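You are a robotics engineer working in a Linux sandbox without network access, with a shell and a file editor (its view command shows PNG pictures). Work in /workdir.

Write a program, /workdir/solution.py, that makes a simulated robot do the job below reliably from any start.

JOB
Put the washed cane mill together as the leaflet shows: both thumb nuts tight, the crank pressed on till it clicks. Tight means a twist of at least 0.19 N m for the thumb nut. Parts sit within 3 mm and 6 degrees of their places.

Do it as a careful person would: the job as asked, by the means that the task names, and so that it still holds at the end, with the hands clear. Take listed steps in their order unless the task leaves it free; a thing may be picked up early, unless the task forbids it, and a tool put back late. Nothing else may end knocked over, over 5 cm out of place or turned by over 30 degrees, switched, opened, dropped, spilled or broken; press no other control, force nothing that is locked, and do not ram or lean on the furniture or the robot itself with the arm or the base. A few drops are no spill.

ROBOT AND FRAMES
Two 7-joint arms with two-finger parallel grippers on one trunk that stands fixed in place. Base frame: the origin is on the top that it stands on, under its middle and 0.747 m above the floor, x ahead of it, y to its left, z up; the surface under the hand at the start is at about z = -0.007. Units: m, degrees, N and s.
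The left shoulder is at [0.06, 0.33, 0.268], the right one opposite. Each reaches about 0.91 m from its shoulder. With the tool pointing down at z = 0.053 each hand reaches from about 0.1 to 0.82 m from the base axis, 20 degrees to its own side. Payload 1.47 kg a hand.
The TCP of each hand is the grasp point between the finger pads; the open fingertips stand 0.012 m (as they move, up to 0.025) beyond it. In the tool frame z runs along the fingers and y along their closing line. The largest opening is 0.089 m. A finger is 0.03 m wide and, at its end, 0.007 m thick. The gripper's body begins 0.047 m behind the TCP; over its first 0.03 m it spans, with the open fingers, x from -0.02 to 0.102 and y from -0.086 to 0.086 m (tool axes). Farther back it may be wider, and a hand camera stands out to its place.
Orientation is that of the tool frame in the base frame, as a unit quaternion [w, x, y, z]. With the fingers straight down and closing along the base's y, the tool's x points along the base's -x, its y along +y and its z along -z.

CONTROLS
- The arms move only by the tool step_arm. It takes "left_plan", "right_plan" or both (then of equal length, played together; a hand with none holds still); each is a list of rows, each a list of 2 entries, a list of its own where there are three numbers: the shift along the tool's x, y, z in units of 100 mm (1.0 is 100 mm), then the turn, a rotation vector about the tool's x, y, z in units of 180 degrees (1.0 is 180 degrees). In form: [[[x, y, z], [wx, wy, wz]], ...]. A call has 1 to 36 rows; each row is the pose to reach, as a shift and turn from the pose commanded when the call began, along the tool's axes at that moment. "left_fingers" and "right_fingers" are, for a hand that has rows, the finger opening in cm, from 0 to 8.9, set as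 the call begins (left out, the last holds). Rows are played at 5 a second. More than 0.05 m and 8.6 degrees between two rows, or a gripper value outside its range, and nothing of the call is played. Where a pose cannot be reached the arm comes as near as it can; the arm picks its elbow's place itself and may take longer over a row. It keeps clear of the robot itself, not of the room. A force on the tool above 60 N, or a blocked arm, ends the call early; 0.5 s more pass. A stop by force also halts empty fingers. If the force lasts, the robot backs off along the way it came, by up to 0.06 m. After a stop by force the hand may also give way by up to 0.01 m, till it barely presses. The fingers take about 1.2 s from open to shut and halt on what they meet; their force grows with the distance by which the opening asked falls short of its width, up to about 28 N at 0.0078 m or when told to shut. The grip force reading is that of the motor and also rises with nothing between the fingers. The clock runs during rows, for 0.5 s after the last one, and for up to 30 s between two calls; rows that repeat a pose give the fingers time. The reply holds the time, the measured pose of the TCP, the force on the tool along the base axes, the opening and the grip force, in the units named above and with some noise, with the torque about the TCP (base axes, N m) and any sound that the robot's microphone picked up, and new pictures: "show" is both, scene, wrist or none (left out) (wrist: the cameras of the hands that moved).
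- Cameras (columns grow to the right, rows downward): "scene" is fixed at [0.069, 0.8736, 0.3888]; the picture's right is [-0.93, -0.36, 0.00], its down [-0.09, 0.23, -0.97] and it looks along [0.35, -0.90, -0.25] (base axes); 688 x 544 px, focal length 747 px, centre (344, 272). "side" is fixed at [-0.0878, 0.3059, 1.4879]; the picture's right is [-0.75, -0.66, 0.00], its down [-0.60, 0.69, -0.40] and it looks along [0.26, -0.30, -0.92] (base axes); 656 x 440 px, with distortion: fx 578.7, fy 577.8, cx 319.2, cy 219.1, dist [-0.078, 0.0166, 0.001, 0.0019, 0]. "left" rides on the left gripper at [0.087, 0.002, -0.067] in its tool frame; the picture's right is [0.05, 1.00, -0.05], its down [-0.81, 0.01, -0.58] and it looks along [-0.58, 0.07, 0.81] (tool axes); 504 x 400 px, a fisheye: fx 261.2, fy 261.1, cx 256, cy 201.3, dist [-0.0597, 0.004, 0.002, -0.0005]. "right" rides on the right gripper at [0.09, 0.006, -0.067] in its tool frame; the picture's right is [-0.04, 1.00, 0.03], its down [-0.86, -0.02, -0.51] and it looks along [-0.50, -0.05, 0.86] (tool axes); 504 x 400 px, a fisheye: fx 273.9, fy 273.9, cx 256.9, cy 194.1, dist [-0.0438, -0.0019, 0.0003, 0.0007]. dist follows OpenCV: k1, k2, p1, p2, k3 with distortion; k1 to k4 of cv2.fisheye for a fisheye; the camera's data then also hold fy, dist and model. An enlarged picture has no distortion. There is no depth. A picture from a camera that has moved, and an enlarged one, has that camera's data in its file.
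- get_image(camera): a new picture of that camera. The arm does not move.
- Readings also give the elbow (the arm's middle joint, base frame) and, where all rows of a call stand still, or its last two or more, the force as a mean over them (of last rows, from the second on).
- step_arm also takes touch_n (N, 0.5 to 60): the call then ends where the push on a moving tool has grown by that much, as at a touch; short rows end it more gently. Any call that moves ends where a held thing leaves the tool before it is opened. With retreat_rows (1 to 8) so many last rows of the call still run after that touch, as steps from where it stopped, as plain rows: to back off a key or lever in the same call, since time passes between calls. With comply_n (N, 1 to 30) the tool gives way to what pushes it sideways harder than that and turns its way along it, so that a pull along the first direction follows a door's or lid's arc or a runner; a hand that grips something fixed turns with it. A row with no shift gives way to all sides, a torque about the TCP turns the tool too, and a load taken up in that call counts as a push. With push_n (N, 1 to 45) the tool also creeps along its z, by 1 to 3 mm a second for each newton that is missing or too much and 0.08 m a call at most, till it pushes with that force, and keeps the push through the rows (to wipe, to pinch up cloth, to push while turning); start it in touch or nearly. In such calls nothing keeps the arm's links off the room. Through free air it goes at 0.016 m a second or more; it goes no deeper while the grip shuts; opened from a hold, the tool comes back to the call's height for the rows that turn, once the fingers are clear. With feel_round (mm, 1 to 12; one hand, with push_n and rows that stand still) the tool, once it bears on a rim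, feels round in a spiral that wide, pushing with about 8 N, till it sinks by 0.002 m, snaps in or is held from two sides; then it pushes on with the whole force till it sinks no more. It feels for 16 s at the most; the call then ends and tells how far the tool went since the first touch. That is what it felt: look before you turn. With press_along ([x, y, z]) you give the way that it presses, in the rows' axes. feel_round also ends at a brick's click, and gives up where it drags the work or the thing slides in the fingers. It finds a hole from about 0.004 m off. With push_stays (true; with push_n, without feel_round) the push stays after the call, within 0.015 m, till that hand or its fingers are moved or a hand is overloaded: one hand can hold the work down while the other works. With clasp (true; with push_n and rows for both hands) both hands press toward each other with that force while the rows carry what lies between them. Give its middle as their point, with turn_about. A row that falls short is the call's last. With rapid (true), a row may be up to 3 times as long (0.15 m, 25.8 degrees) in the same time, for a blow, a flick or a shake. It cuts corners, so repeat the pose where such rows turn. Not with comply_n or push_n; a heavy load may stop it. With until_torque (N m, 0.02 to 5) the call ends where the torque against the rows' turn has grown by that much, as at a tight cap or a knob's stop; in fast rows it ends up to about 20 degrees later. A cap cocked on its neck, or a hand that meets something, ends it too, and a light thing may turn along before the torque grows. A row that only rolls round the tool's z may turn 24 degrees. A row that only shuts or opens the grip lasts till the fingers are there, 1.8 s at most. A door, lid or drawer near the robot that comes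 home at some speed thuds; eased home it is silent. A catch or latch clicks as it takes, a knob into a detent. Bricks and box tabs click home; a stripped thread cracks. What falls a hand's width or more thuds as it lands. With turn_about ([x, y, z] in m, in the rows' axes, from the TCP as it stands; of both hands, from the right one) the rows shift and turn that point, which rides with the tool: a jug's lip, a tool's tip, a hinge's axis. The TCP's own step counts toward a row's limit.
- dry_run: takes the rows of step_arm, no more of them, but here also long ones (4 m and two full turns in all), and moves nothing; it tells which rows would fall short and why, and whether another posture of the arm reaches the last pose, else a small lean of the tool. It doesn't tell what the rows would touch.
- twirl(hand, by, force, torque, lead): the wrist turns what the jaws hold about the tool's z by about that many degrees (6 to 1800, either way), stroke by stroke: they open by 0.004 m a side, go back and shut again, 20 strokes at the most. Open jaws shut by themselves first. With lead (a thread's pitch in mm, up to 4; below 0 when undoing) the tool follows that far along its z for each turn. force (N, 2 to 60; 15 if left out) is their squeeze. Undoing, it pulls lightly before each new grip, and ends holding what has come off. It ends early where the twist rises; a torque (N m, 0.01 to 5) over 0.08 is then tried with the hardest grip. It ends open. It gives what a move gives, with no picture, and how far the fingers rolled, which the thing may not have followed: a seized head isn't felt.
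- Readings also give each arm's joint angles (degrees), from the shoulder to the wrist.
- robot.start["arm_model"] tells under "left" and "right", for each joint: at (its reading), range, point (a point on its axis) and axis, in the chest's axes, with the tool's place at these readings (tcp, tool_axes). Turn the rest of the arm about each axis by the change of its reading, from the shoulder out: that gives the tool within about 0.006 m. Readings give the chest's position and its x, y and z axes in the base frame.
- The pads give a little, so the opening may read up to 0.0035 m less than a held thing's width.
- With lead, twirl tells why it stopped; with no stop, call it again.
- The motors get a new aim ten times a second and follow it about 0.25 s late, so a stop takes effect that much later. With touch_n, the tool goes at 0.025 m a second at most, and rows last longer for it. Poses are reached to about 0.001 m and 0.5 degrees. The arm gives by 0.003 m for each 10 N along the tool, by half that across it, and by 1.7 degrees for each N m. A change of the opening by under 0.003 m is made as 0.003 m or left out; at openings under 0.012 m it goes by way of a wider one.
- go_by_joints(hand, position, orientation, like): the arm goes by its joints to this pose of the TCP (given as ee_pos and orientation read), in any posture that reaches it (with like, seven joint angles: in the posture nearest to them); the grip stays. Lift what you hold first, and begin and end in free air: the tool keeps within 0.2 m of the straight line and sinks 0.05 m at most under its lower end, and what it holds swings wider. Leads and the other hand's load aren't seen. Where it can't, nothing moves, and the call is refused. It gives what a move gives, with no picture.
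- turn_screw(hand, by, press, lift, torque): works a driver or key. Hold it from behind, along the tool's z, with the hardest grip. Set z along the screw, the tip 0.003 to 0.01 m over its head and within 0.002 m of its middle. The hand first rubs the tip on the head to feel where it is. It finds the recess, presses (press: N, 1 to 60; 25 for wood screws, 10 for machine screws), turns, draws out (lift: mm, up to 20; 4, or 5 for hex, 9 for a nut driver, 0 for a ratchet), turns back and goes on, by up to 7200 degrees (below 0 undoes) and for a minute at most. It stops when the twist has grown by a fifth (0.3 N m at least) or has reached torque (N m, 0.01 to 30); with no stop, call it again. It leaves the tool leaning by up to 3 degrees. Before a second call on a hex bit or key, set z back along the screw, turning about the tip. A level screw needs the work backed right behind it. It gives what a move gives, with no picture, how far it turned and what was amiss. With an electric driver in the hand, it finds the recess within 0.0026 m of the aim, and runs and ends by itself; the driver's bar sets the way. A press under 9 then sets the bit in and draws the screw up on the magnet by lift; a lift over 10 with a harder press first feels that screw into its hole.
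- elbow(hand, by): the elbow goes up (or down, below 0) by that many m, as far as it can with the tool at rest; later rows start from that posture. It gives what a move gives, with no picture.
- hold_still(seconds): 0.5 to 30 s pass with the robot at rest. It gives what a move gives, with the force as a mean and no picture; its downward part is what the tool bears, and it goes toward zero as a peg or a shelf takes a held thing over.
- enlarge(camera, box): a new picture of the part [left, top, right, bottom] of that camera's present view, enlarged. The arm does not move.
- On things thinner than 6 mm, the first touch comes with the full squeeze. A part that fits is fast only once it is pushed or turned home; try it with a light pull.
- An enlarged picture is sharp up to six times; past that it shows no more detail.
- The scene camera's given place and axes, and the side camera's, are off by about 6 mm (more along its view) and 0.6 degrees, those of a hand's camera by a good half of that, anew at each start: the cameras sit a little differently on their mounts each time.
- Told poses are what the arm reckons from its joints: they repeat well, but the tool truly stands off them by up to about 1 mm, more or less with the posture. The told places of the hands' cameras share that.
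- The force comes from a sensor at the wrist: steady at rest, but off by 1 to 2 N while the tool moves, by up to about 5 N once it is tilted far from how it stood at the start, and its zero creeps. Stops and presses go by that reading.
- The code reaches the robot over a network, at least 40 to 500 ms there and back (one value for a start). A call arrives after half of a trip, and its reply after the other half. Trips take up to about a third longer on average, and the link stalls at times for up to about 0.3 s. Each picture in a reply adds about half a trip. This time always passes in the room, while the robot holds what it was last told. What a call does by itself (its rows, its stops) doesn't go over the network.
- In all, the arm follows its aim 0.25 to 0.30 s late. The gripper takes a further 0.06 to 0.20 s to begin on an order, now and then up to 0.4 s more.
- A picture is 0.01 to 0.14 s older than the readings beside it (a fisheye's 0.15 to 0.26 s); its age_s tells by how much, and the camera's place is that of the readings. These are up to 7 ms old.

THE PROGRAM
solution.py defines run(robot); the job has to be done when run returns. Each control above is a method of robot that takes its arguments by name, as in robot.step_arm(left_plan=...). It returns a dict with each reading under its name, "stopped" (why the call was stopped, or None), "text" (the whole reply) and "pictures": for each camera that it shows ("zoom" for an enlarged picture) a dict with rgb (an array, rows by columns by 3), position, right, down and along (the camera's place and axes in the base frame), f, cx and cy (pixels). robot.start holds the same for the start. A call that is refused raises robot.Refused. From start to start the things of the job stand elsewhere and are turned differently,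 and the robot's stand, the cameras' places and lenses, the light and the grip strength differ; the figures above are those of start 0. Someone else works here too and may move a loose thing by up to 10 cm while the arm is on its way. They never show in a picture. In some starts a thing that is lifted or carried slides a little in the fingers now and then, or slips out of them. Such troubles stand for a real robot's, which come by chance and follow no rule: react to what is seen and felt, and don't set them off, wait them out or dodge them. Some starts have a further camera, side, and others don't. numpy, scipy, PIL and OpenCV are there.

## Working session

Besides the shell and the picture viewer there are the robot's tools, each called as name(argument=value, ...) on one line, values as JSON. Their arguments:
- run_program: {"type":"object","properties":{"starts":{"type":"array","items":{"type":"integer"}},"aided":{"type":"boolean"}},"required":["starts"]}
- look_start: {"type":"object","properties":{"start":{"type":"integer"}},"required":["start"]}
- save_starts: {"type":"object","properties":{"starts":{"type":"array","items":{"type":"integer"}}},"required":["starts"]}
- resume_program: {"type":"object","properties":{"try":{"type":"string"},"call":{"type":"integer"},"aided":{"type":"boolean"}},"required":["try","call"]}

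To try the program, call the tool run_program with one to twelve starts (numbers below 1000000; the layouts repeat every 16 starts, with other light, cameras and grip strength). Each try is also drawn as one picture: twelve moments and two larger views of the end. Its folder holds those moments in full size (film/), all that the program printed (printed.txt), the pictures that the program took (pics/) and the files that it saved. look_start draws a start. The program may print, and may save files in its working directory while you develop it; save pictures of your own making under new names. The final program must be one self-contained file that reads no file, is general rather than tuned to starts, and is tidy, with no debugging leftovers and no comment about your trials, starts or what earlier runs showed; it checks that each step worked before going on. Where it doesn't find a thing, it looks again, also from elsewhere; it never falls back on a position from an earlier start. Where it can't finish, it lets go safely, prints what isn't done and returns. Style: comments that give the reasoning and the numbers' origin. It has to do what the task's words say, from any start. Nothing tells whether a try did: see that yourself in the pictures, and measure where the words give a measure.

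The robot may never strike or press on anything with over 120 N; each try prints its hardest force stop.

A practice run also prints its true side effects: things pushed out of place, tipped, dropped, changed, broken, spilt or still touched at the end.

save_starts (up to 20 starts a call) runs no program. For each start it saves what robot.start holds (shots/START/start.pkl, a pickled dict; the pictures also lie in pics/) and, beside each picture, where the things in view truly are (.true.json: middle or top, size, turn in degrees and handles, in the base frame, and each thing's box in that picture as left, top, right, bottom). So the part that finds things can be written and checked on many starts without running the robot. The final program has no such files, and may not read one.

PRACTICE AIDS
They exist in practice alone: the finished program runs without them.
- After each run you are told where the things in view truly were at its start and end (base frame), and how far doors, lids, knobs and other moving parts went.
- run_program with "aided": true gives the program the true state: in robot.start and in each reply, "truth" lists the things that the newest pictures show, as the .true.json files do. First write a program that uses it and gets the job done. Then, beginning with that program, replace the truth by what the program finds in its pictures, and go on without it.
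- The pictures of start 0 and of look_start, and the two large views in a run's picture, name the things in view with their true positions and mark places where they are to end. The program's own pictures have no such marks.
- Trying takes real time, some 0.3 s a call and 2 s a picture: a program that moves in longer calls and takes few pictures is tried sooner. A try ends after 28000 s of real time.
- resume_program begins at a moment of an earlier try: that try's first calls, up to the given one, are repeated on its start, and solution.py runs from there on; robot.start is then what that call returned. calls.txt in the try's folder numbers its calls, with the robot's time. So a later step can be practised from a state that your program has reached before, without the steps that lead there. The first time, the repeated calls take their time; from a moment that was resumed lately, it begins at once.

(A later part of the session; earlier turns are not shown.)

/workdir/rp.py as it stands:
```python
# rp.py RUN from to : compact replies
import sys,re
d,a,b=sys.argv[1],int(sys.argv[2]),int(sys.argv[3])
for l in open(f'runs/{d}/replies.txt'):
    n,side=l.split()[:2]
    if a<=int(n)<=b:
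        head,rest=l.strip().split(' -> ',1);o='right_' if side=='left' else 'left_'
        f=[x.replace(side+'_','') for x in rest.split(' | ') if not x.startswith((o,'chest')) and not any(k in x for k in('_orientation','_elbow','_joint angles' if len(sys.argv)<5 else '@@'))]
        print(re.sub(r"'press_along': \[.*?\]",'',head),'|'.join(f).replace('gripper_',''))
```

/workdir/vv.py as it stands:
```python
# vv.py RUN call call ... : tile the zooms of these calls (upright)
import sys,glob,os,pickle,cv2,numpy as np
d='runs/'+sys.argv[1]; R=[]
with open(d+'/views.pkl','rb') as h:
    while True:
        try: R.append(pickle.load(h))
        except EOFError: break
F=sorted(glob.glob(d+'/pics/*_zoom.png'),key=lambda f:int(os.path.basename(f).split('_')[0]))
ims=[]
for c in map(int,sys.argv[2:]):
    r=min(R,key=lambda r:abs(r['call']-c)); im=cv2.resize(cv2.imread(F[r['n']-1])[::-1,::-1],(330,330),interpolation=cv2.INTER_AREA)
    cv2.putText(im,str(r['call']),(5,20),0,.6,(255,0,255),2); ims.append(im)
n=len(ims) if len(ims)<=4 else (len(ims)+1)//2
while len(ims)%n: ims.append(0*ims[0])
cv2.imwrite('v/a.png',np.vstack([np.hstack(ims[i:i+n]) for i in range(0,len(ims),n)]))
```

```bash
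cd /workdir; cat src/j_job.py
```

```text
# ----------------------------------------------------------------------------
# The job
# ----------------------------------------------------------------------------

HOVER = 0.007       # the last look is taken this far above the first possible touch
GENTLY = 6          # newtons: with the overshoot, just under the 10 that make a part pivot between the pads
FIRMLY = 16         # for a part that its seat already guides; the pads hold about 20
CARRIES = 14        # a step is given up after so many
# A part finds its hole from 0.6 mm off. One camera errs mostly along its line of sight, so the tries (mm) spread that way.
TRIES = ((0, 0), (1, 0), (-1, 0), (2, 0), (-2, 0), (0.5, 0.9), (0.5, -0.9), (-0.5, 0.9), (-0.5, -0.9),
         (1.5, 0.9), (1.5, -0.9), (-1.5, 0.9), (-1.5, -0.9), (3, 0), (-3, 0))
PITCH = 1.25        # mm: the studs are M8
TIGHT = 0.32        # N m: the 0.19 asked for, and twice the 0.06 by which the wrist's reading scatters in a grip


class Job(Crew):
    def __init__(self, robot):
        super().__init__(robot)
        self.steps = leaflet()
        self.unclear = []       # parts that one picture showed as their twins

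    def goal(self, step):
        mill = self.scene.mill
        return pose(mill.T[:3, :3], mill.world(step.place))

    def choose(self, step):
        """The next carry toward this step: straight to its place, by way of the table, or to clear the way."""
        planners = [Planner(self, part) for part in self.scene.loose() if part.kind is step.kind]
        if not planners:
            raise Stuck(f"no {step.kind.name} is to be seen")
        goal = Stop(self.goal(step), planners[0].turns, final=True)
        carry = cheapest(planner.route([goal]) for planner in planners)
        if carry.cost > 2 * HOP + 2:
            for planner in planners:
                self.locate(planner.part)
            carry = cheapest(planner.route([goal], planner.resting_stops()) for planner in planners)
        rests = step.kind.rests + step.kind.falls
        if not carry.arm:
            # It may have to be turned over by stages, or be brought into the open just as it lies.
            carry = cheapest(planner.route([goal], planner.resting_stops([*rests, planner.part.attitude])) for planner in planners)
        for rest, planner in itertools.product(rests, planners):
            if not carry.arm and rest[2, 2] > planner.part.T[2, 2] + 0.4:
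                # In turning a low part over, the pads meet the table before it does. So it is let go 6 mm above it.
                carry = planner.route(planner.resting_stops([rest], above=0.006), planner.resting_stops([planner.part.attitude]))
        wanted = (carry.planner or planners[0]).part
        misses = sum(norm((T[:3, 3] - wanted.middle)[:2]) < 0.04 for arm in self.arms for T in arm.shunned)
        if carry.arm:
            # Where three grasps have failed, a low part is better slid to another spot.
            shove = cheapest(carry.planner.shoves() if misses >= 3 and not wanted.tippy else ())
            return shove if shove.arm else carry
        ends = np.vstack([Body(wanted.shape, T, wanted.size).world(wanted.shape.skin) for T in (wanted.T, goal.T)])
        for other in sorted(set(self.scene.loose()) - {wanted}, key=lambda other: other.distance(ends).min())[:4]:
            without, mover = Planner(self, wanted, other), Planner(self, other)
            if without.route([goal], without.resting_stops()).arm and (carry := mover.route(mover.resting_stops())).arm:
                return carry
        if (carry := cheapest(planners[0].shoves())).arm:
            return carry
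        raise Trouble(f"the fingers can't get at the {step.kind.name}")

    def locate(self, part, view=None):
        """Fits a loose part to a close picture, or to three from all round; returns the move from its former pose."""
        before, middle = part.T, part.middle
        if not (views := self.scene.showing(part, [view] if view else self.views_round(part, (-120, 0, 120)), 0.4)):
            return np.eye(4)
        self.scene.likeness(part, views, give=(0.004, 0.004, 0.001))
        log('locate', part.kind.name, part.likeness, part.seen, (part.middle - middle) / MM, 'tilt', angle(part.T[:3, 2], Z), 'z', (part.bottom - self.scene.level) / MM)  #D
        twin = part if part.certain or part.bottom > self.scene.level + 0.025 else self.scene.true_twin(part, views)
        if not view:
            part.certain = twin.certain = True
        if twin is not part and twin.likeness > LIKELY:
            self.scene.parts[self.scene.parts.index(part)] = twin
            if view:
                self.unclear.append(twin)
            raise Trouble(f"the {part.kind.name} looks different from near by")
        if part.likeness < FAINT:
            raise Lost(part, "isn't where it was seen")
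        part.square_up()
        if part.kind.turns in (1, 2):
            return part.T @ invert(before)
        return shift(part.middle - middle) @ swing(before[:3, 2], part.T[:3, 2], middle)

    def take(self, carry):
        scene, part, arm, grasp, tool = self.scene, carry.planner.part, carry.arm, carry.grasp, carry.tool
        lift = carry.planner.lift(part.T)
        arm.settle(grasp.opening)
        self.travel(arm, shift(lift * Z) @ tool)
        arm.settle()
        self.review(arm, part.middle, part)
        arm.shunned.append(arm.aim)     # till the grasp has worked
        # The last look comes with the pads' corners 15 mm above the part's top: someone may have moved it till then.
        tips = apply(tool, fingertip(grasp.width) * Z)[2] - 0.016 * abs(tool[2, 0])
        for height in (lift, min(part.world(part.shape.skin)[:, 2].max() + 0.015 - tips, lift)):
            if height < lift:
                arm.move(shift(height * Z) @ tool)
            tool = self.locate(part, arm.close_up(part)) @ tool
            if norm(turn_vector(tool @ invert(carry.tool))) > part.leeway:
                part.leeway += 4
                raise Trouble(f"the {part.kind.name} lies otherwise than it seemed")
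        # The part has been seen better than when the grasp was chosen: the hand may have to stay a little higher.
        rises = np.arange(0, 0.0021, 0.0005)
        room = scene.room(apply(tool, grasp.hand[:, :3]) + rises[:, None, None] * Z, grasp.hand[:, 3], scene.bodies(part))
        if room.max() < -0.0003:
            raise Trouble(f"there is less room round the {part.kind.name} than it seemed")
        tool = shift(rises[np.argmax(room >= -0.0003)] * Z) @ tool
        arm.move(shift((height - 0.008) * Z) @ tool)
        if arm.feel_down(tool, GENTLY, step=0.004):
            log('touch at pick', (arm.T[:3, 3] - tool[:3, 3]) / MM)  #D
            if arm.T[2, 3] > tool[2, 3] + 0.002:
                raise Trouble(f"the fingers met something on the way to the {part.kind.name}")
            tool = shift(0.001 * Z) @ arm.aim
            arm.move(tool)
        arm.settle(0)
        log('closed', arm.width / MM, 'for', grasp.width / MM, arm.force)  #D
        if not -0.004 < arm.width - grasp.width < 0.003:
            arm.settle(grasp.opening + max(arm.width - grasp.width, 0))
            raise Lost(part, "isn't between the fingers")
        arm.shunned.pop()
        # The pads have centred the part and squared it up, so it sits as planned.
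        arm.held, arm.hold, arm.grasp = part, invert(tool) @ part.T, grasp
        arm.rise(lift)
        self.measure_hold(arm)

    def shove(self, carry):
        part, arm = carry.planner.part, carry.arm
        self.travel(arm, shift(carry.planner.lift(part.T) * Z) @ carry.tool)
        arm.settle(0)
        arm.shunned.append(arm.aim)
        arm.move(shift(np.ptp(part.world(part.shape.skin)[:, 2]) * Z) @ carry.tool)
        if not arm.feel_down(carry.tool, GENTLY, step=0.004):
            arm.play(line(arm.aim, carry.stop.T @ carry.grasp.T, 0.003), touch_n=GENTLY)
        self.scene.forget(part)
        self.withdraw(arm)

    def measure_hold(self, arm):
        """Sees how the part sits in the hand. It can slide along the pads and pivot round their closing line."""
        part, views = arm.held, [arm.close_up(arm.held)]
        part.T = arm.T @ arm.hold
        axes, pivot = arm.T[:3, :3], part.world(arm.grasp.grip.corners.mean(0))

        def tried(T, freedom=1):
            trial = Part(part.kind, T, part.size)
            self.scene.likeness(trial, views, 0.003 * freedom, (0.002 * freedom, 0.0004, 0.001 * freedom ** 2), (1, 3 * freedom, 2), axes, part)
            return trial

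        best = tried(part.T)
        if best.likeness < LIKELY and best.seen:
            reach = norm(part.world(part.shape.hull) - pivot).max()
            views = [arm.look(apply(pose(axes, pivot), reach * np.array([(-1, 0, 0), (0.6, 0, 0.4), (0, 0, 1), (0, 0.5, 0), (0, -0.5, 0)])))]
            moves = [shift(axes @ (x, 0, z)) for x in (-0.005, 0, 0.005) for z in (-0.005, 0, 0.005, 0.01)]
            moves += [turn(axes[:, 1], degrees, pivot) for degrees in np.arange(-120, 121, np.degrees(0.008 / reach))]
            trials = [tried(move @ part.T, freedom) for move in moves for freedom in (1, 2)]
            best = tried(max(trials, key=lambda trial: (trial.likeness - FAINT / 2) * np.sqrt(trial.seen)).T)
        log('hold', best.likeness, best.seen, (best.middle - part.middle) @ axes / MM, turn_vector(best.T @ invert(part.T)) @ axes)  #D
        if best.likeness > FAINT:
            part.T, arm.hold = best.T, invert(arm.T) @ best.T

    def held_costs(self, arm, stops, slack):
        """The costs of these stops' poses for the held part, as it sits in the fingers now."""
        planner, grasp = Planner(self, arm.held), Grasp(arm.grasp.grip, invert(arm.hold), arm.grasp.width)
        return np.concatenate([planner.costs(arm, stop, grasp, slack) for stop in stops])

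    def best_pose(self, arm, stops, slack=0.0012):
        costs = self.held_costs(arm, stops, slack)
        if np.isinf(costs.min()):
            raise Refusal(f"the {arm.held.kind.name} can't be put there as it is held")
        return np.concatenate([stop.poses for stop in stops])[costs.argmin()]

    def bring(self, arm, stops, slack=0.0012):
        """Carries the held part to above the best of these stops, and returns the pose that it is to have there."""
        T = self.best_pose(arm, stops, slack)
        self.travel(arm, shift(Planner(self, arm.held).lift(T) * Z) @ T @ invert(arm.hold))
        arm.settle()
        self.measure_hold(arm)
        self.review(arm, T[:3, 3], arm.held)
        return self.best_pose(arm, [Stop(T, 1)], slack)

    def let_go(self, arm):
        part, arm.held = arm.held, None
        arm.settle(arm.grasp.opening)
        return part

    def set_down(self, arm, stops, slack=0.002):
        part, T = arm.held, self.bring(arm, stops, slack)
        early = arm.feel_down(shift(0.012 * Z) @ T @ invert(arm.hold), GENTLY, step=0.005)
        if not early:
            arm.settle()
            self.measure_hold(arm)
            arm.move(shift(0.004 * Z) @ T @ invert(arm.hold))
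            if not arm.feel_down(shift(-0.014 * Z) @ T @ invert(arm.hold), 3):
                raise Trouble(f"nothing bears the {part.kind.name}")
        elif part.bottom > self.scene.level + 2 * part.radius:
            arm.shunned.append(arm.aim)
            raise Trouble(f"something is in the {part.kind.name}'s way")
        log('down', (arm.held.T[:3, 3] - T[:3, 3]) / MM, arm.force)  #D
        self.let_go(arm)
        part.T = shift((self.scene.level - part.bottom) * Z) @ part.T
        self.withdraw(arm)
        if early:
            raise Lost(part, "hung lower in the fingers than it seemed")

    def withdraw(self, arm):
        """Goes up to the ceiling. Where the robot's own body bars that, the hand edges toward the middle of its reach."""
        for _ in range(5):
            height = self.scene.ceiling - min(arm.T[2, 3] - 0.03, arm.held.bottom if arm.held else np.inf)
            with contextlib.suppress(Barred):
                return arm.rise(height) if height > 0.003 else None
            inward = unit(np.r_[(0.38, arm.shoulder[1] / 2) - arm.T[:2, 3], 0])
            arm.play(line(arm.aim, shift(0.015 * inward) @ arm.aim, 0.005), touch_n=WARILY)
        raise Trouble("the hand can't be lifted clear")

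    def as_seen(self, arm, step, T):
        """The arm stands up to a millimetre off its readings, and its camera with it.
        So the place is found again in that camera, from the mill round it."""
        scene = self.scene
        plate = next(s for s in self.steps if s.kind is TOP_PLATE)
        on_plate = plate.part and step.kind in (BUSH, CRANK)
        host, nominal = (plate.part, self.goal(plate)) if on_plate else (scene.mill, scene.mill.T)
        seen, view = Part(host.kind, nominal, host.size), arm.look(ball(T[:3, 3], 0.065))
        support = fit(seen, [view], scene.bodies(host), 0.003, (0.001, 0.001, 0.0005), (0.15, 0.15, 0.3))
        log('host', support, seen.seen, ((seen.T @ invert(nominal) @ T)[:3, 3] - T[:3, 3]) / MM)  #D
        place = seen.T @ invert(nominal) @ T if support > 0.45 and seen.seen > 50 else T
        # By the slots, the edges along the mill's front are rounded and gleam: only those across it can be trusted.
        return T @ shift((invert(T) @ place)[0, 3] * X) if step.kind in (FEED_PLATE, CHUTE) else place

    def fit_part(self, arm, step, stop):
        scene, part, aside = self.scene, arm.held, np.zeros(3)
        if step.kind is SHORT_ROLLER:
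            # Its teeth must meet the gaps of the middle roller's, and its body passes those by only a millimetre.
            middle = next(s.part for s in self.steps if s.kind is LONG_ROLLER)
            stop = Stop(stop.T @ turn(Z, 180 / TEETH - bearing(middle.T[:3, 0] @ scene.mill.T[:3, :3])), TEETH, final=True)
            aside = 0.004 * np.sign(step.place[0]) * scene.mill.T[:3, 0]
        T = self.bring(arm, [stop])
        above = shift((step.rims[0] * part.size * MM + HOVER) * Z)
        arm.move(shift(aside + (part.T[2, 3] - T[2, 3]) * Z) @ T @ invert(arm.hold))
        arm.move(shift(aside) @ above @ T @ invert(arm.hold))
        arm.sounds = ""
        place = self.insert(arm, step, T)
        if step.kind is NUT:
            self.screw_on(arm, place)
        elif step.kind is CRANK:
            self.press_on(arm, place)
        else:
            self.let_go(arm)
            arm.rise(0.035)
            if not self.sits(part, place, [arm.close_up(part)]):
                self.withdraw(arm)
                if not self.sits(part, place, self.views_round(part)):
                    raise Trouble(f"the {part.kind.name} sits askew") if part.likeness > FAINT else Lost(part, "fell out")
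        # From here on, the drawing tells its place better than the pictures do.
        part.T = pose((swing(part.T[:3, 2], T[:3, 2]) @ part.T)[:3, :3], T[:3, 3])
        step.part, part.fitted = part, True
        self.withdraw(arm)

    def lower(self, arm, aim, home, unloaded):
        """Goes down while the part still sinks, since a chamfer often gives way just as the touch ends the move.
        The hand yields to sideways force, whose friction would hold the part up."""
        before = np.inf
        while home < arm.held.T[2, 3] < before - 0.0004:
            before, (x, y, _) = arm.held.T[2, 3], GIVE * (arm.force - unloaded)
            arm.feel_down(shift((x, y, aim - before)) @ arm.aim, GENTLY)
            log('in', (arm.held.T[2, 3] - home) / MM, (arm.force - unloaded) @ arm.T[:3, :3])  #D

    def twists(self, arm, T):
        """Up to four turns of 15 degrees, the way that the hand has more room for, round the held part's axis."""
        heading = bearing((arm.held.T @ invert(T))[:3, 0])
        free = np.isfinite(self.held_costs(arm, [Stop(turn(Z, heading, T[:3, 3]) @ T, 24)], 0.002))
        count, way = max((np.cumprod(free[way::way][:4]).sum(), way) for way in (1, -1))
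        return (turn(Z, 15 * way, arm.held.T[:3, 3]) for _ in range(count))

    def work_in(self, arm, step, place):
        """Gets the held part as far down into its place as it will go without being lifted."""
        part, unloaded = arm.held, arm.force
        aim, home = place[2, 3] + step.aim * MM, place[2, 3] + step.proud * MM
        self.lower(arm, aim, home, unloaded)
        # Twisting takes up the friction, so that a round part slides down its chamfer.
        # Besides, a bush isn't quite round: it binds in its hole over 35 degrees of a quarter turn.
        for twist in () if step.kind.turns else self.twists(arm, self.goal(step)):
            if part.T[2, 3] > home:
                log('twist')  #D
                arm.press(4, unloaded, twist @ arm.aim)
                self.lower(arm, aim, home, unloaded)
        # Once its seat guides it, a part may be pushed harder. In a snug seat it creeps down by a millimetre a push.
        before = place[2, 3] + step.rims[0] * part.size * MM - 0.005
        while (place[2, 3] - 0.001 if step.snug else home) < part.T[2, 3] < before - 0.0005:
            before = part.T[2, 3]
            arm.press(FIRMLY, unloaded)
            log('firm', (before - place[2, 3]) / MM, (part.T[2, 3] - place[2, 3]) / MM)  #D
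            self.lower(arm, aim, home, unloaded)

    def insert(self, arm, step, T):
        """Lowers the held part into its place, which it returns. Where it meets a rim, it tries again close by."""
        part = arm.held
        rims = T[2, 3] + step.rims * part.size * MM
        clear = rims[0] + 0.003
        for x, y in TRIES:
            self.measure_hold(arm)
            place, across = self.as_seen(arm, step, self.best_pose(arm, [Stop(T, 1)], 0.002)), arm.T[:3, 1]
            arm.move(shift((x * np.cross(Z, across) + y * across) * MM + (clear - T[2, 3]) * Z) @ place @ invert(arm.hold))
            log('try', (x, y))  #D
            self.work_in(arm, step, place)
            # The hand may also have got down because the part gave way in the fingers.
            self.measure_hold(arm)
            if part.T[2, 3] < place[2, 3] + (step.proud + 0.7) * MM and angle(part.T[:3, 2], Z) < 5:
                return place
            # A bush stays on its axle for the next try: wedged in the top plate, it could lift that off the studs.
            clear = min(rims[rims > part.T[2, 3] - 0.004], default=rims[0]) + 0.003
            arm.rise(clear - (arm.aim @ arm.hold)[2, 3])
        raise Trouble(f"the {step.kind.name} won't go in")

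    def screw_on(self, arm, place):
        """Turns the nut down till the wrist feels it tight. One that binds early or never bites is taken off again."""
        nut, arm.held = arm.held, None
        if norm(arm.hold[:2, 3]) > 0.001 or angle(arm.hold[:3, 2], -Z) > 2:
            # It has shifted in the fingers, but the wrist has to turn round the stud.
            arm.settle(arm.grasp.opening)
            arm.hold = invert(arm.grasp.T)
            tool = pose(place[:3, :3], nut.T[:3, 3]) @ arm.grasp.T
            arm.move(turn(Z, bearing(arm.T[:3, 0]) - bearing(tool[:3, 0]), tool[:3, 3]) @ tool)
        set_on = arm.aim  #D
        rolled = 0
        while True:
            reply = arm.call("twirl", hand=arm.side, by=720, force=15, torque=TIGHT, lead=PITCH)
            rolled, proud = rolled + reply["fingers rolled"], (arm.T @ arm.hold)[2, 3] - place[2, 3]
            log('twirl', reply['stopped'], rolled, ((arm.T @ arm.hold)[:3, 3] - place[:3, 3]) / MM, arm.sounds)  #D
            if reply["stopped"] or proud < -0.005 or rolled > 3600:
                break
        # The hand may fall behind the nut on the way down, so where it ends high, a picture decides.
        nut.T = place
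        if "torque asked for" in (reply["stopped"] or "") and (proud < 0.002 or self.sits(nut, place, [arm.close_up(nut)])):
            return
        for _ in range(int(rolled // 720) + 2):
            arm.call("twirl", hand=arm.side, by=-720, force=25, lead=-PITCH)
            log('undo', arm.width, (arm.T[2, 3] - set_on[2, 3]) / MM)  #D
            if arm.width < arm.grasp.width + GAP * MM:
                arm.held = nut
                raise Trouble("the thumb nut didn't run down its thread")
        raise Stuck("a thumb nut neither gets tight nor comes off")

    def press_on(self, arm, place):
        """The crank has been threaded on by its arm. For a straight push, the shut fingertips press on top of its hub."""
        crank = self.let_go(arm)
        arm.rise(0.04)
        arm.settle(0)
        on_top = pose((swing(arm.aim[:3, 2], -Z) @ arm.aim)[:3, :3], place[:3, 3] + (HUB * crank.size * MM + fingertip(0)) * Z)
        # The arm gives by up to 0.8 mm a newton, so it has to aim deep. Catches take 42 N at the most.
        for force in (20, 32, 44, 53):
            arm.move(shift(0.016 * Z) @ on_top)
            arm.feel_down(shift(-0.045 * Z) @ on_top, force, step=0.0015)
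            arm.aim = arm.T
            log('press', force, (arm.T[:3, 3] - on_top[:3, 3]) / MM, arm.sounds, arm.force)  #D
            arm.look(ball(place[:3, 3] - 0.008 * Z, 0.03))  #D
            clicked = "snap" in arm.sounds or "click" in arm.sounds
            # The catch holds the hub 1 to 4 mm high; the bare axle's end lies 4 mm low.
            if clicked or not -0.003 < (arm.T - on_top)[2, 3] < 0.012:
                break
        if not clicked:
            self.withdraw(arm)
            self.sits(crank, place, self.views_round(crank))
            raise Trouble("the crank didn't click") if crank.likeness > FAINT else Lost(crank, "fell off")
        crank.fitted = True
        checks = self.clear_hands, functools.partial(self.set_crank, arm, crank, place, arm.grasp), self.seat_bush
        if not any(self.attempt(*checks) for _ in range(7)):
            raise Stuck("the crank has clicked, but it and the bush under it aren't seen to stand as the leaflet shows")

    def set_crank(self, arm, crank, place, grasp):
        """Looks at the fitted crank. If it doesn't point the right way, the open fingers sweep it round, and shut to centre it."""
        if self.sits(crank, place, self.views_round(crank)):
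            return
        if crank.likeness > FAINT:
            off = bearing(crank.T[:3, 0] @ place[:3, :3])
            arcs = [np.array([place @ turn(Z, degrees) @ grasp.T @ flip for degrees in np.linspace(off, 0, int(abs(off) / 3) + 2)])
                    for flip in spins(2)]
            arc = min(arcs, key=lambda arc: np.abs(arm.posture(arc)[0][:, 6]).max())
            self.travel(arm, shift(0.1 * Z) @ arc[0])
            arm.settle(grasp.width + 4 * GAP * MM)
            arm.move(arc[0])
            if not arm.play(arc[1:], touch_n=WARILY)["stopped"]:
                arm.settle(0)
                arm.settle(grasp.width + 4 * GAP * MM)
            self.withdraw(arm)
        raise Trouble("the crank didn't point to the right post")

    def seat_bush(self):
        """Under the push on the crank, the middle bush may roll round to where it binds, and be squeezed up out of its hole.
        Its neighbours tell how high it should be. The fingers reach past the hub for its flange, and twist it down again."""
        steps = [step for step in self.steps if step.kind is BUSH][3:]
        bush, place, heights, weights = steps[0].part, self.goal(steps[0]), [], []
        bush.T = place
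        views = self.views_round(bush, (-25, 25), slope=1, radius=0.07)
        for step in steps:
            trials = [Part(BUSH, shift(up * MM * Z) @ self.goal(step), bush.size) for up in range(1, 10, 2)]
            for trial in trials:
                fit(trial, views, self.scene.bodies(step.part), 0.003, (0.0007, 0.0007, 0.004), (1, 1, 1))
            best = max(trials, key=lambda trial: trial.evidence)
            heights.append(best.T[2, 3])
            weights.append(max(best.evidence, 1) ** 2)
        proud = heights[0] - np.average(heights[1:], weights=weights[1:])
        log('under the crank', proud / MM, (heights - place[2, 3]) / MM, np.sqrt(weights))  #D
        if proud < 0.0018:
            return
        carry = Planner(self, bush).route([Stop(place, 24, final=True)])
        if not (arm := carry.arm):
            raise Trouble("the fingers can't get at the bush under the crank")
        self.travel(arm, shift(0.11 * Z) @ carry.tool)
        arm.settle(carry.grasp.opening)
        arm.move(shift(proud * Z) @ carry.tool)
        unloaded = arm.force
        arm.held, arm.hold, arm.grasp = bush, invert(carry.grasp.T), carry.grasp
        try:
            arm.settle(0)
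            for twist in itertools.islice(self.twists(arm, place), 3):
                log('twist', arm.width / MM, (bush.T - place)[2, 3] / MM)  #D
                arm.press(4, unloaded, twist @ arm.aim)
            arm.press(FIRMLY, unloaded)
            log('firm', (bush.T - place)[2, 3] / MM)  #D
        finally:
            self.let_go(arm)
        raise Trouble("the bush under the crank stood proud")

    def views_round(self, part, sides=(-50, 50), slope=0.6, radius=0):
        front = -self.scene.mill.T[:3, 1]
        return [self.stand_over(part.middle, 0.38, Z + slope * turn(Z, side)[:3, :3] @ front).close_up(part, radius) for side in sides]

    def sits(self, part, place, views):
        """Whether the pictures show the part in its place, with a margin to the job's 3 mm and 6 degrees."""
        if self.scene.likeness(part, views, give=(0.001, 0.001, 0.003), lean=(2, 2, 5)) < LIKELY and len(views) > 1:
            # It may lean in its seat, or have swung round its axle, where no search of the table would find it.
            leans, headings = ([0], range(-180, 180, 4)) if part.kind is CRANK else (range(-14, 15, 7), [0])
            askew = [Part(part.kind, shift(up * Z) @ turn(degrees, about=place[:3, 3]) @ place, part.size)
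                     for degrees in itertools.product(leans, leans, headings) for up in (0.002, 0.009)]
            best = max(part, *askew, key=lambda trial: self.scene.likeness(trial, views, instead_of=part))
            part.T, part.likeness = best.T, best.likeness
        log('sits', part.kind.name, part.likeness, part.seen, (part.T[:3, 3] - place[:3, 3]) / MM, part.turned_from(place))  #D
        # A roller that leans by 2 degrees is 3 mm off at its teeth, and in its neighbour's way.
        straight = angle(part.T[:3, 2], Z) < 2 if part.kind.turns == TEETH else part.turned_from(place) < 5
        return part.likeness > FAINT and norm(part.T[:3, 3] - place[:3, 3]) < 0.0028 and straight

    def advance(self, step):
        """Makes one carry toward this step."""
        while self.unclear:
            self.locate(self.unclear.pop())
        self.seek()
        for _ in range(2):
            if not any(part.kind is step.kind for part in self.scene.loose()):
                self.survey(fallen=True)
        self.checkpoint()  #D
        carry = self.choose(step)
        log('== carry', step.name, '|', carry.planner.part.kind.name, carry.planner.part.middle / MM, carry.arm.side, 'cost', carry.cost, 'w', carry.grasp.grip.width, 'lean', angle(carry.tool[:3, 2], -Z), angle((carry.stop.T @ carry.grasp.T)[:3, 2], -Z), 'final' if carry.stop.final else carry.stop.T[:3, 3])  #D
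        if not carry.grasp.width:
            return self.shove(carry)
        self.take(carry)
        if carry.stop.final:
            self.fit_part(carry.arm, step, carry.stop)
        else:
            self.set_down(carry.arm, [carry.stop])

    def clear_hands(self):
        for arm in self.arms:
            self.withdraw(arm)
            if part := arm.held:
                try:
                    self.set_down(arm, Planner(self, part).resting_stops(), slack=0.004)
                except Refusal:
                    # It can't be laid flat as it is held, so it is lowered as it hangs.
                    self.set_down(arm, Planner(self, part).resting_stops([part.attitude], above=0.004), slack=0.004)

    def attempt(self, *actions):
        """Does these things in turn, and tells whether all went well."""
        try:
            for action in actions:
                action()
        except Trouble as trouble:
            print("Setback:", trouble)
            log('TROUBLE', trouble)  #D
            if isinstance(trouble, Lost):
                self.scene.forget(trouble.part)
            return False
        return True

    def park_both(self):
        """The arm that is further out goes first, since the other may have to swing past its place."""
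        for arm in sorted(self.arms, key=lambda arm: -arm.T[1, 3] * np.sign(arm.shoulder[1])):
            self.park(arm)

    def look_round(self):
        self.park_both()
        self.find_mill()
        self.calibrate()
        self.survey()

    def assemble(self):
        if not any(self.attempt(self.look_round) for _ in range(3)):
            return
        for step in self.steps:
            for _ in range(CARRIES):
                if not step.part:
                    self.attempt(self.clear_hands, functools.partial(self.advance, step))
            if not step.part:
                return

    def finish(self):
        if not any(self.attempt(self.clear_hands, self.park_both) for _ in range(3)):
            print("Not done: hands clear")
        for step in self.steps:
            if not step.part:
                print("Not done:", step.name)


def run(robot):
    job = Job(robot)
    try:
        job.assemble()
    except Stuck as reason:
        print("Stopped:", reason)
    finally:
        job.finish()
```

```bash
cd /workdir; python3 rp.py 040_start45 724 732 x 2>&1 | cut -c1-700; python3 vv.py 040_start45 724 727 732
```

```text
725 left step_arm {'touch_n': 8} t: 1606.3|ee_pos: [0.3536, -0.0113, 0.1897]|ft_force: [0.7, 0.9, 0.1]|torque: [-0.13, 0.09, -0.01]|width: 0.0276|force: 28.3|joint angles: [48.0, -2.8, 1.6, 127.2, -0.8, 53.3, -2.0]|left joints allow a turn about the tool's z of: [170.0, -170.0]
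726 left step_arm {'touch_n': 6} t: 1609.4|ee_pos: [0.3539, -0.0115, 0.1836]|ft_force: [0.7, 0.9, 0.0]|torque: [-0.13, 0.08, -0.01]|width: 0.0276|force: 28.1|joint angles: [47.9, -2.2, 1.7, 127.7, -0.8, 52.3, -2.0]|left joints allow a turn about the tool's z of: [170.0, -170.0]|stopped in row 11 (left hand): the force on the tool changed by as much as was asked; the commanded pose now lies on the row's line, as far along as the tool got
728 left step_arm {'left_fingers': 3.360496128359558} t: 1611.6|ee_pos: [0.3537, -0.0111, 0.1838]|ft_force: [0.8, 0.7, 0.2]|mean force: [0.73, 0.7, 0.1]|torque: [-0.1, 0.1, -0.01]|width: 0.0332|force: 0.1|joint angles: [47.8, -2.4, 1.7, 127.8, -0.8, 52.3, -2.0]|left joints allow a turn about the tool's z of: [170.0, -170.0]
729 left step_arm {} t: 1612.9|ee_pos: [0.3552, -0.0111, 0.1822]|ft_force: [0.5, 0.7, 0.0]|torque: [-0.11, 0.05, -0.01]|width: 0.0332|force: 0.1|joint angles: [47.6, -0.4, 1.5, 125.2, 0.0, 55.3, -2.9]|left joints allow a turn about the tool's z of: [170.0, -170.0]
730 left twirl {'by': 720, 'force': 15, 'torque': 0.32, 'lead': 1.25} t: 1615.9|ee_pos: [0.3551, -0.0111, 0.1822]|ft_force: [0.6, 0.6, 0.0]|mean force: [0.52, 0.58, 0.1]|torque: [-0.1, 0.07, -0.01]|width: 0.0|force: 19.8|joint angles: [47.6, -0.4, 1.5, 125.3, 0.0, 55.2, -2.9]|fingers rolled: 0.0|strokes: 0|stopped: the jaws are shut, and hold nothing
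731 left twirl {'by': -720, 'force': 25, 'lead': -1.25} t: 1618.3|ee_pos: [0.3551, -0.0111, 0.1822]|ft_force: [0.5, 0.6, 0.1]|mean force: [0.53, 0.59, 0.1]|torque: [-0.09, 0.06, 0.0]|width: 0.0|force: 20.0|joint angles: [47.6, -0.4, 1.5, 125.3, 0.0, 55.3, -2.9]|fingers rolled: 0.0|strokes: 0|stopped: the jaws are shut, and hold nothing
```

View /workdir/v/a.png

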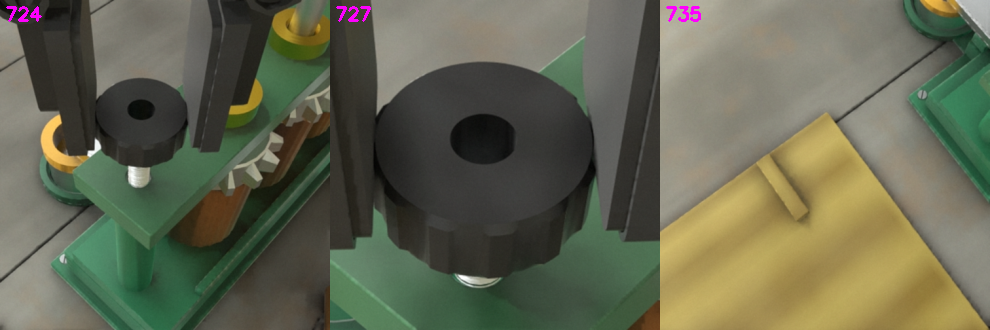

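```bash
cd /workdir; grep -n -i "nut" src/c_parts.py | cut -c1-240; python3 rp.py 040_start45 694 704 x 2>&1 | cut -c1-330; tail -5 runs/040_start45/log.txt | cut -c1-300; ls runs/040_start45 | head -30
```

```text
99:NUT = Kind("thumb nut", 2, Shape([Lathe([(4.05, 0), (8.4, 0), (8.4, 4.9), (13.45, 4.9), (13.45, 15.17), (4.05, 15.17)])],
109:KINDS = (BUSH, LONG_ROLLER, SHORT_ROLLER, FEED_PLATE, CUP, STRAINER, CHUTE, TOP_PLATE, NUT, CRANK)
136:            *(Step(NUT, f"tight on its stud ({side})", (x, 0, plate_top), STUD_TOP - plate_top, proud=10.5)
695 left step_arm {'touch_n': 8} t: 1416.4|ee_pos: [0.3779, 0.1942, 0.1837]|ft_force: [0.8, 0.8, -0.3]|torque: [-0.11, 0.11, 0.0]|width: 0.0272|force: 28.3|joint angles: [23.1, -20.6, 0.0, 145.0, 0.1, 56.3, 1.5]|left joints allow a turn about the tool's z of: [230.0, -220.0]
696 left step_arm {'touch_n': 6} t: 1419.2|ee_pos: [0.3782, 0.194, 0.1791]|ft_force: [0.8, 1.4, 0.3]|torque: [-0.16, 0.08, 0.01]|width: 0.0272|force: 28.0|joint angles: [23.1, -20.1, 0.0, 145.4, 0.1, 55.4, 1.5]|left joints allow a turn about the tool's z of: [230.0, -220.0]|stopped in row 10 (left hand): the force on the tool ch
697 left step_arm {'touch_n': 6} t: 1421.0|ee_pos: [0.3782, 0.1942, 0.1789]|ft_force: [0.3, 1.1, 0.0]|torque: [-0.1, 0.08, 0.01]|width: 0.0272|force: 27.8|joint angles: [23.1, -20.1, 0.0, 145.4, 0.1, 55.3, 1.4]|left joints allow a turn about the tool's z of: [230.0, -220.0]|stopped in row 5 (left hand): the force on the tool cha
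698 left step_arm {'push_n': 4, } t: 1422.9|ee_pos: [0.3785, 0.1944, 0.1736]|ft_force: [-0.4, 5.1, 4.5]|torque: [0.0, 0.08, -0.37]|width: 0.0276|force: 27.9|joint angles: [20.7, -19.6, 2.2, 145.9, 1.0, 54.4, 15.2]|left joints allow a turn about the tool's z of: [240.0, -200.0]
699 left step_arm {} t: 1424.3|ee_pos: [0.3785, 0.1945, 0.1736]|ft_force: [3.6, -1.2, -1.0]|torque: [-0.01, 0.04, -0.23]|width: 0.0276|force: 28.3|joint angles: [20.7, -19.6, 2.2, 146.0, 1.0, 54.3, 15.3]|left joints allow a turn about the tool's z of: [240.0, -200.0]
700 left step_arm {} t: 1426.5|ee_pos: [0.3785, 0.1944, 0.1735]|ft_force: [-0.3, -1.8, 1.9]|torque: [0.01, 0.08, -0.09]|width: 0.0276|force: 27.8|joint angles: [20.6, -19.5, 2.3, 145.8, 1.0, 54.4, 15.5]|left joints allow a turn about the tool's z of: [240.0, -200.0]
701 left step_arm {} t: 1427.8|ee_pos: [0.3785, 0.1944, 0.1735]|ft_force: [0.7, 0.1, 0.4]|torque: [0.01, 0.04, -0.11]|width: 0.0276|force: 28.4|joint angles: [20.7, -19.5, 2.3, 145.8, 1.0, 54.4, 15.5]|left joints allow a turn about the tool's z of: [240.0, -200.0]
703 left twirl {'by': 720, 'force': 15, 'torque': 0.32, 'lead': 1.25} t: 1471.8|ee_pos: [0.3782, 0.1944, 0.1708]|ft_force: [0.8, 1.0, -0.2]|mean force: [0.84, 0.81, -0.31]|torque: [-0.15, 0.1, 0.0]|width: 0.0412|force: 0.0|joint angles: [60.5, -23.3, -35.6, 145.3, -16.6, 56.4, -149.6]|fingers rolled: 720.0|strokes: 5
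704 left twirl {'by': 720, 'force': 15, 'torque': 0.32, 'lead': 1.25} t: 1524.5|ee_pos: [0.3795, 0.194, 0.1679]|ft_force: [0.7, 0.9, 0.3]|mean force: [0.75, 0.8, 0.14]|torque: [-0.13, 0.09, 0.0]|width: 0.0412|force: 0.1|joint angles: [63.0, -23.5, -38.1, 145.4, -17.8, 56.0, -149.3]|fingers rolled: 720.0|strokes: 5
[1822s c825 cpu221] TROUBLE the fingers can't get at the thumb nut
[1840s c834 cpu227] TROUBLE the fingers can't get at the thumb nut
[1859s c843 cpu233] TROUBLE the fingers can't get at the thumb nut
[1880s c852 cpu240] TROUBLE the fingers can't get at the thumb nut
[1893s c854 cpu240] END
calls.txt
ck133.pkl
ck164.pkl
ck203.pkl
ck252.pkl
ck278.pkl
ck304.pkl
ck331.pkl
ck367.pkl
ck394.pkl
ck421.pkl
ck453.pkl
ck483.pkl
ck526.pkl
ck588.pkl
ck626.pkl
ck675.pkl
ck706.pkl
ck744.pkl
ck753.pkl
ck762.pkl
ck771.pkl
ck780.pkl
ck789.pkl
ck798.pkl
ck807.pkl
ck816.pkl
ck825.pkl
ck834.pkl
ck843.pkl
```

```bash
cd /workdir; sed -n 1,60p src/c_parts.py | cut -c1-200; sed -n 97,142p src/c_parts.py | cut -c1-220
```

```text
# ----------------------------------------------------------------------------
# The kit's drawings, measured from enlarged pictures, in millimetres at size 1.
# The mill's frame: origin on the table under the middle roller, x toward the
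# cup's end, y toward the back. Each part is drawn upright, as it is fitted.
# ----------------------------------------------------------------------------

DECK, POST_TOP, STUD_TOP, SEAT_FLOOR = 47.3, 130.45, 155.5, 3.7
ROLLERS_X, POSTS_X = (0.0, -54.0, 54.0), (-106.1, 106.1)
SEAT, FEED_SLOT, CHUTE_SLOT = (56.8, -102.3), (-27.05, -42.7, 33.3), (56.9, -53.2, 30.2)
SHANK, FLANGE, STUB, PLATE, CUP_HEIGHT, SPIGOT = 11.32, 7.62, 14.95, 11.2, 30.1, 9.8
SLOT_DEPTH, HUB, HUB_BORE, BOARD, TEETH = 14.05, 21.5, 17.5, 5.7, 14
GAP = 3     # the open fingers pass this far off each side: three times what the cameras err by


def socket(x, y, z, half_length):
    """The walls of a slot, the pillar under them, and the slot itself."""
    across = (x - half_length - 3.6, x + half_length + 3.6)
    return ([box(across, (y - 6.55, y + 6.55), (z, z + SLOT_DEPTH)), box(across, (y - 6.55, -40), (4, z), drawn=False)],
            slot((x - half_length, x + half_length), (y - 2.95, y + 2.95), (z, z + SLOT_DEPTH)))


def mill_shape():
    (feed_walls, feed_slot), (chute_walls, chute_slot) = socket(*FEED_SLOT, 24.2), socket(*CHUTE_SLOT, 10.17)
    post = [(0, DECK), (9.42, DECK), (9.42, POST_TOP), (3.74, POST_TOP), (3.74, 153.5), (2.8, STUD_TOP), (0, STUD_TOP)]
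    seat = [(0, 0), (32.14, 0), (32.14, 10.4), (27.16, 10.4), (25.27, 8.45), (25.27, SEAT_FLOOR), (0, SEAT_FLOOR)]
    return Shape([box((-121.2, 121.2), (-35.95, 34.1), (2, DECK)), box((-128.3, 128.3), (-59.2, 38.4), (0, 4.2)),
                  box((-121.2, 121.2), (-47.3, -30), (2, 33.2)), box((-89.6, 89.6), (29.3, 33.7), (42, 52.85)),
                  *feed_walls, *chute_walls, Lathe(seat, shift((*SEAT, 0))),
                  *(Lathe(post, shift((x, 0, 0))) for x in POSTS_X)],
                 [feed_slot, chute_slot, *(bore(9.8, 34.2, DECK, x) for x in ROLLERS_X)], step=3.5)


def roller_shape(height):
    tooth = [(x, side * y, z) for x, y in ((22.5, 2.8), (29.37, 1.5)) for side in (-1, 1) for z in (77.3, 83.4)]
    return Shape([Lathe([(0, 0), (4.5, 0), (5.63, 1.2), (5.63, STUB), (22.6, STUB), (23.6, 15.85), (23.6, 72.8),
                         (23.25, 88.0), (5.63, 88.0), (5.63, height - 1.2), (4.5, height), (0, height)]),
                  Convex(tooth + [(22.5, 0, 72.6), (22.5, 0, 88.1)], copies=TEETH)], step=2.5)


def chute_shape():
    slope = shift((0, 1.2, 14.5)) @ turn(X, 3.0)
    return Shape([box((-9.5, 9.5), (-1.9, 1.9), (0, 15)), box((-13.2, 13.2), (-42.0, 14.3), (0, 1.9), slope),
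                  *(box(x, (-42.0, 14.3), (0, 11.8), slope) for x in ((-13.2, -11.35), (11.35, 13.2)))])


class Grip:
    """Where the pads may go: their closing line, the width there, and the patch between two corners
    that they bear on. Only a final grip serves to fit the part; the others serve to turn it over.
    What is to be screwed on must be held with the tool on its axis."""

    def __init__(self, closing, width, corner, opposite, final=True, on_axis=False, gap=GAP):
        self.closing, self.width, self.final, self.on_axis = unit(closing), width, final, on_axis
        self.corners, self.gap = np.array([corner, opposite], float), gap

    def serves_to_fit(self, tool):
        return self.final and (not self.on_axis or tool[2, 2] < -0.999 and norm(tool[:2, 3]) < 0.002)


class Kind:
    """A sort of part. rests: its directions that may point up as it is laid on the table; falls: further ones after a fall.
                                        *(bore(4.58, 0, PLATE, x) for x in POSTS_X)], step=3),
                 ("green",), 2, [Z], [], [Grip(Y, 39.7, (-16, 0, 0), (16, 0, PLATE))])
NUT = Kind("thumb nut", 2, Shape([Lathe([(4.05, 0), (8.4, 0), (8.4, 4.9), (13.45, 4.9), (13.45, 15.17), (4.05, 15.17)])],
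                                 step=1.5),
           ("grey",), 0, [Z], [-Z, X],
           [Grip(Y, 28.2, (0, 0, 4.9), (0, 0, 15.1), on_axis=True), Grip(Y, 16.8, (0, 0, 0), (0, 0, 4.4), final=False)])
CRANK = Kind("crank", 1, Shape([Lathe([(7.3, 0), (12.27, 0), (12.27, HUB), (0, HUB), (0, HUB_BORE), (6, HUB_BORE), (6, 1.3)]),
                                box((9, 111.9), (-6.95, 6.95), (8.0, 15.3)),
                                Lathe([(0, 15.3), (9.45, 15.3), (9.45, 56.4), (6.6, 59.2), (0, 59.2)], shift((102.6, 0, 0)))]),
             ("red", "brown"), 1, [(-0.028, 1, 0), (-0.028, -1, 0), (-0.08, 0, 1)], [],
             [Grip(Y, 15.1, (22, 0, 8), (54, 0, 15.3)), Grip(X, 18.9, (102.6, 0, 22), (102.6, 0, 56), final=False),
              Grip(Z, 7.4, (35, -7, 11.65), (70, 7, 11.65), final=False), Grip(Y, 15.1, (56, 0, 8), (88, 0, 15.3), final=False)], weight=0.8)
KINDS = (BUSH, LONG_ROLLER, SHORT_ROLLER, FEED_PLATE, CUP, STRAINER, CHUTE, TOP_PLATE, NUT, CRANK)


class Step:
    """One part's place in the mill's frame and, in mm above that: where it can meet a rim, what the hand aims for,
    and how proud it may seem while still in the hand (the job allows 3 in the end)."""

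    def __init__(self, kind, where, place, *rims, aim=-2, proud=2.2):
        self.kind, self.name, self.place = kind, f"{kind.name} {where}", np.array(place)
        self.rims, self.aim, self.proud = np.array(rims), aim, proud
        self.snug = kind in (BUSH, FEED_PLATE, CHUTE)     # too light to sink home in a close fit
        self.part = None    # the part, once it is seen to sit there


def leaflet():
    sides, plate_top = ("middle", "left", "right"), POST_TOP + PLATE
    roller_foot = DECK + FLANGE - STUB
    rollers = list(zip((LONG_ROLLER, SHORT_ROLLER, SHORT_ROLLER), sides, ROLLERS_X))
    return [*(Step(BUSH, f"in the base ({side})", (x, 0, DECK - SHANK), SHANK) for _, side, x in rollers),
            *(Step(kind, f"in its bush ({side})", (x, 0, roller_foot), STUB) for kind, side, x in rollers),
            Step(FEED_PLATE, "in the wide slot", FEED_SLOT, SLOT_DEPTH, proud=5),
            Step(CUP, "in its seat", (*SEAT, SEAT_FLOOR), 7),
            Step(STRAINER, "on the cup", (*SEAT, SEAT_FLOOR + CUP_HEIGHT - SPIGOT), SPIGOT),
            Step(CHUTE, "in the small slot", CHUTE_SLOT, SLOT_DEPTH, proud=5),
            Step(TOP_PLATE, "on the posts", (0, 0, POST_TOP), STUD_TOP - POST_TOP),
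            *(Step(BUSH, f"in the top plate ({side})", (x, 0, plate_top - SHANK),
                   roller_foot + kind.shape.high[2] - plate_top + SHANK, SHANK) for kind, side, x in rollers),
            *(Step(NUT, f"tight on its stud ({side})", (x, 0, plate_top), STUD_TOP - plate_top, proud=10.5)
              for side, x in zip(sides[1:], POSTS_X)),
            Step(CRANK, "clicked onto the long axle", (0, 0, roller_foot + LONG_ROLLER.shape.high[2] - HUB_BORE),
                 HUB_BORE, aim=1.5, proud=9)]


# What is fixed to the table round the mill, in the mill's frame. The two draining boards grow with the kit,
```

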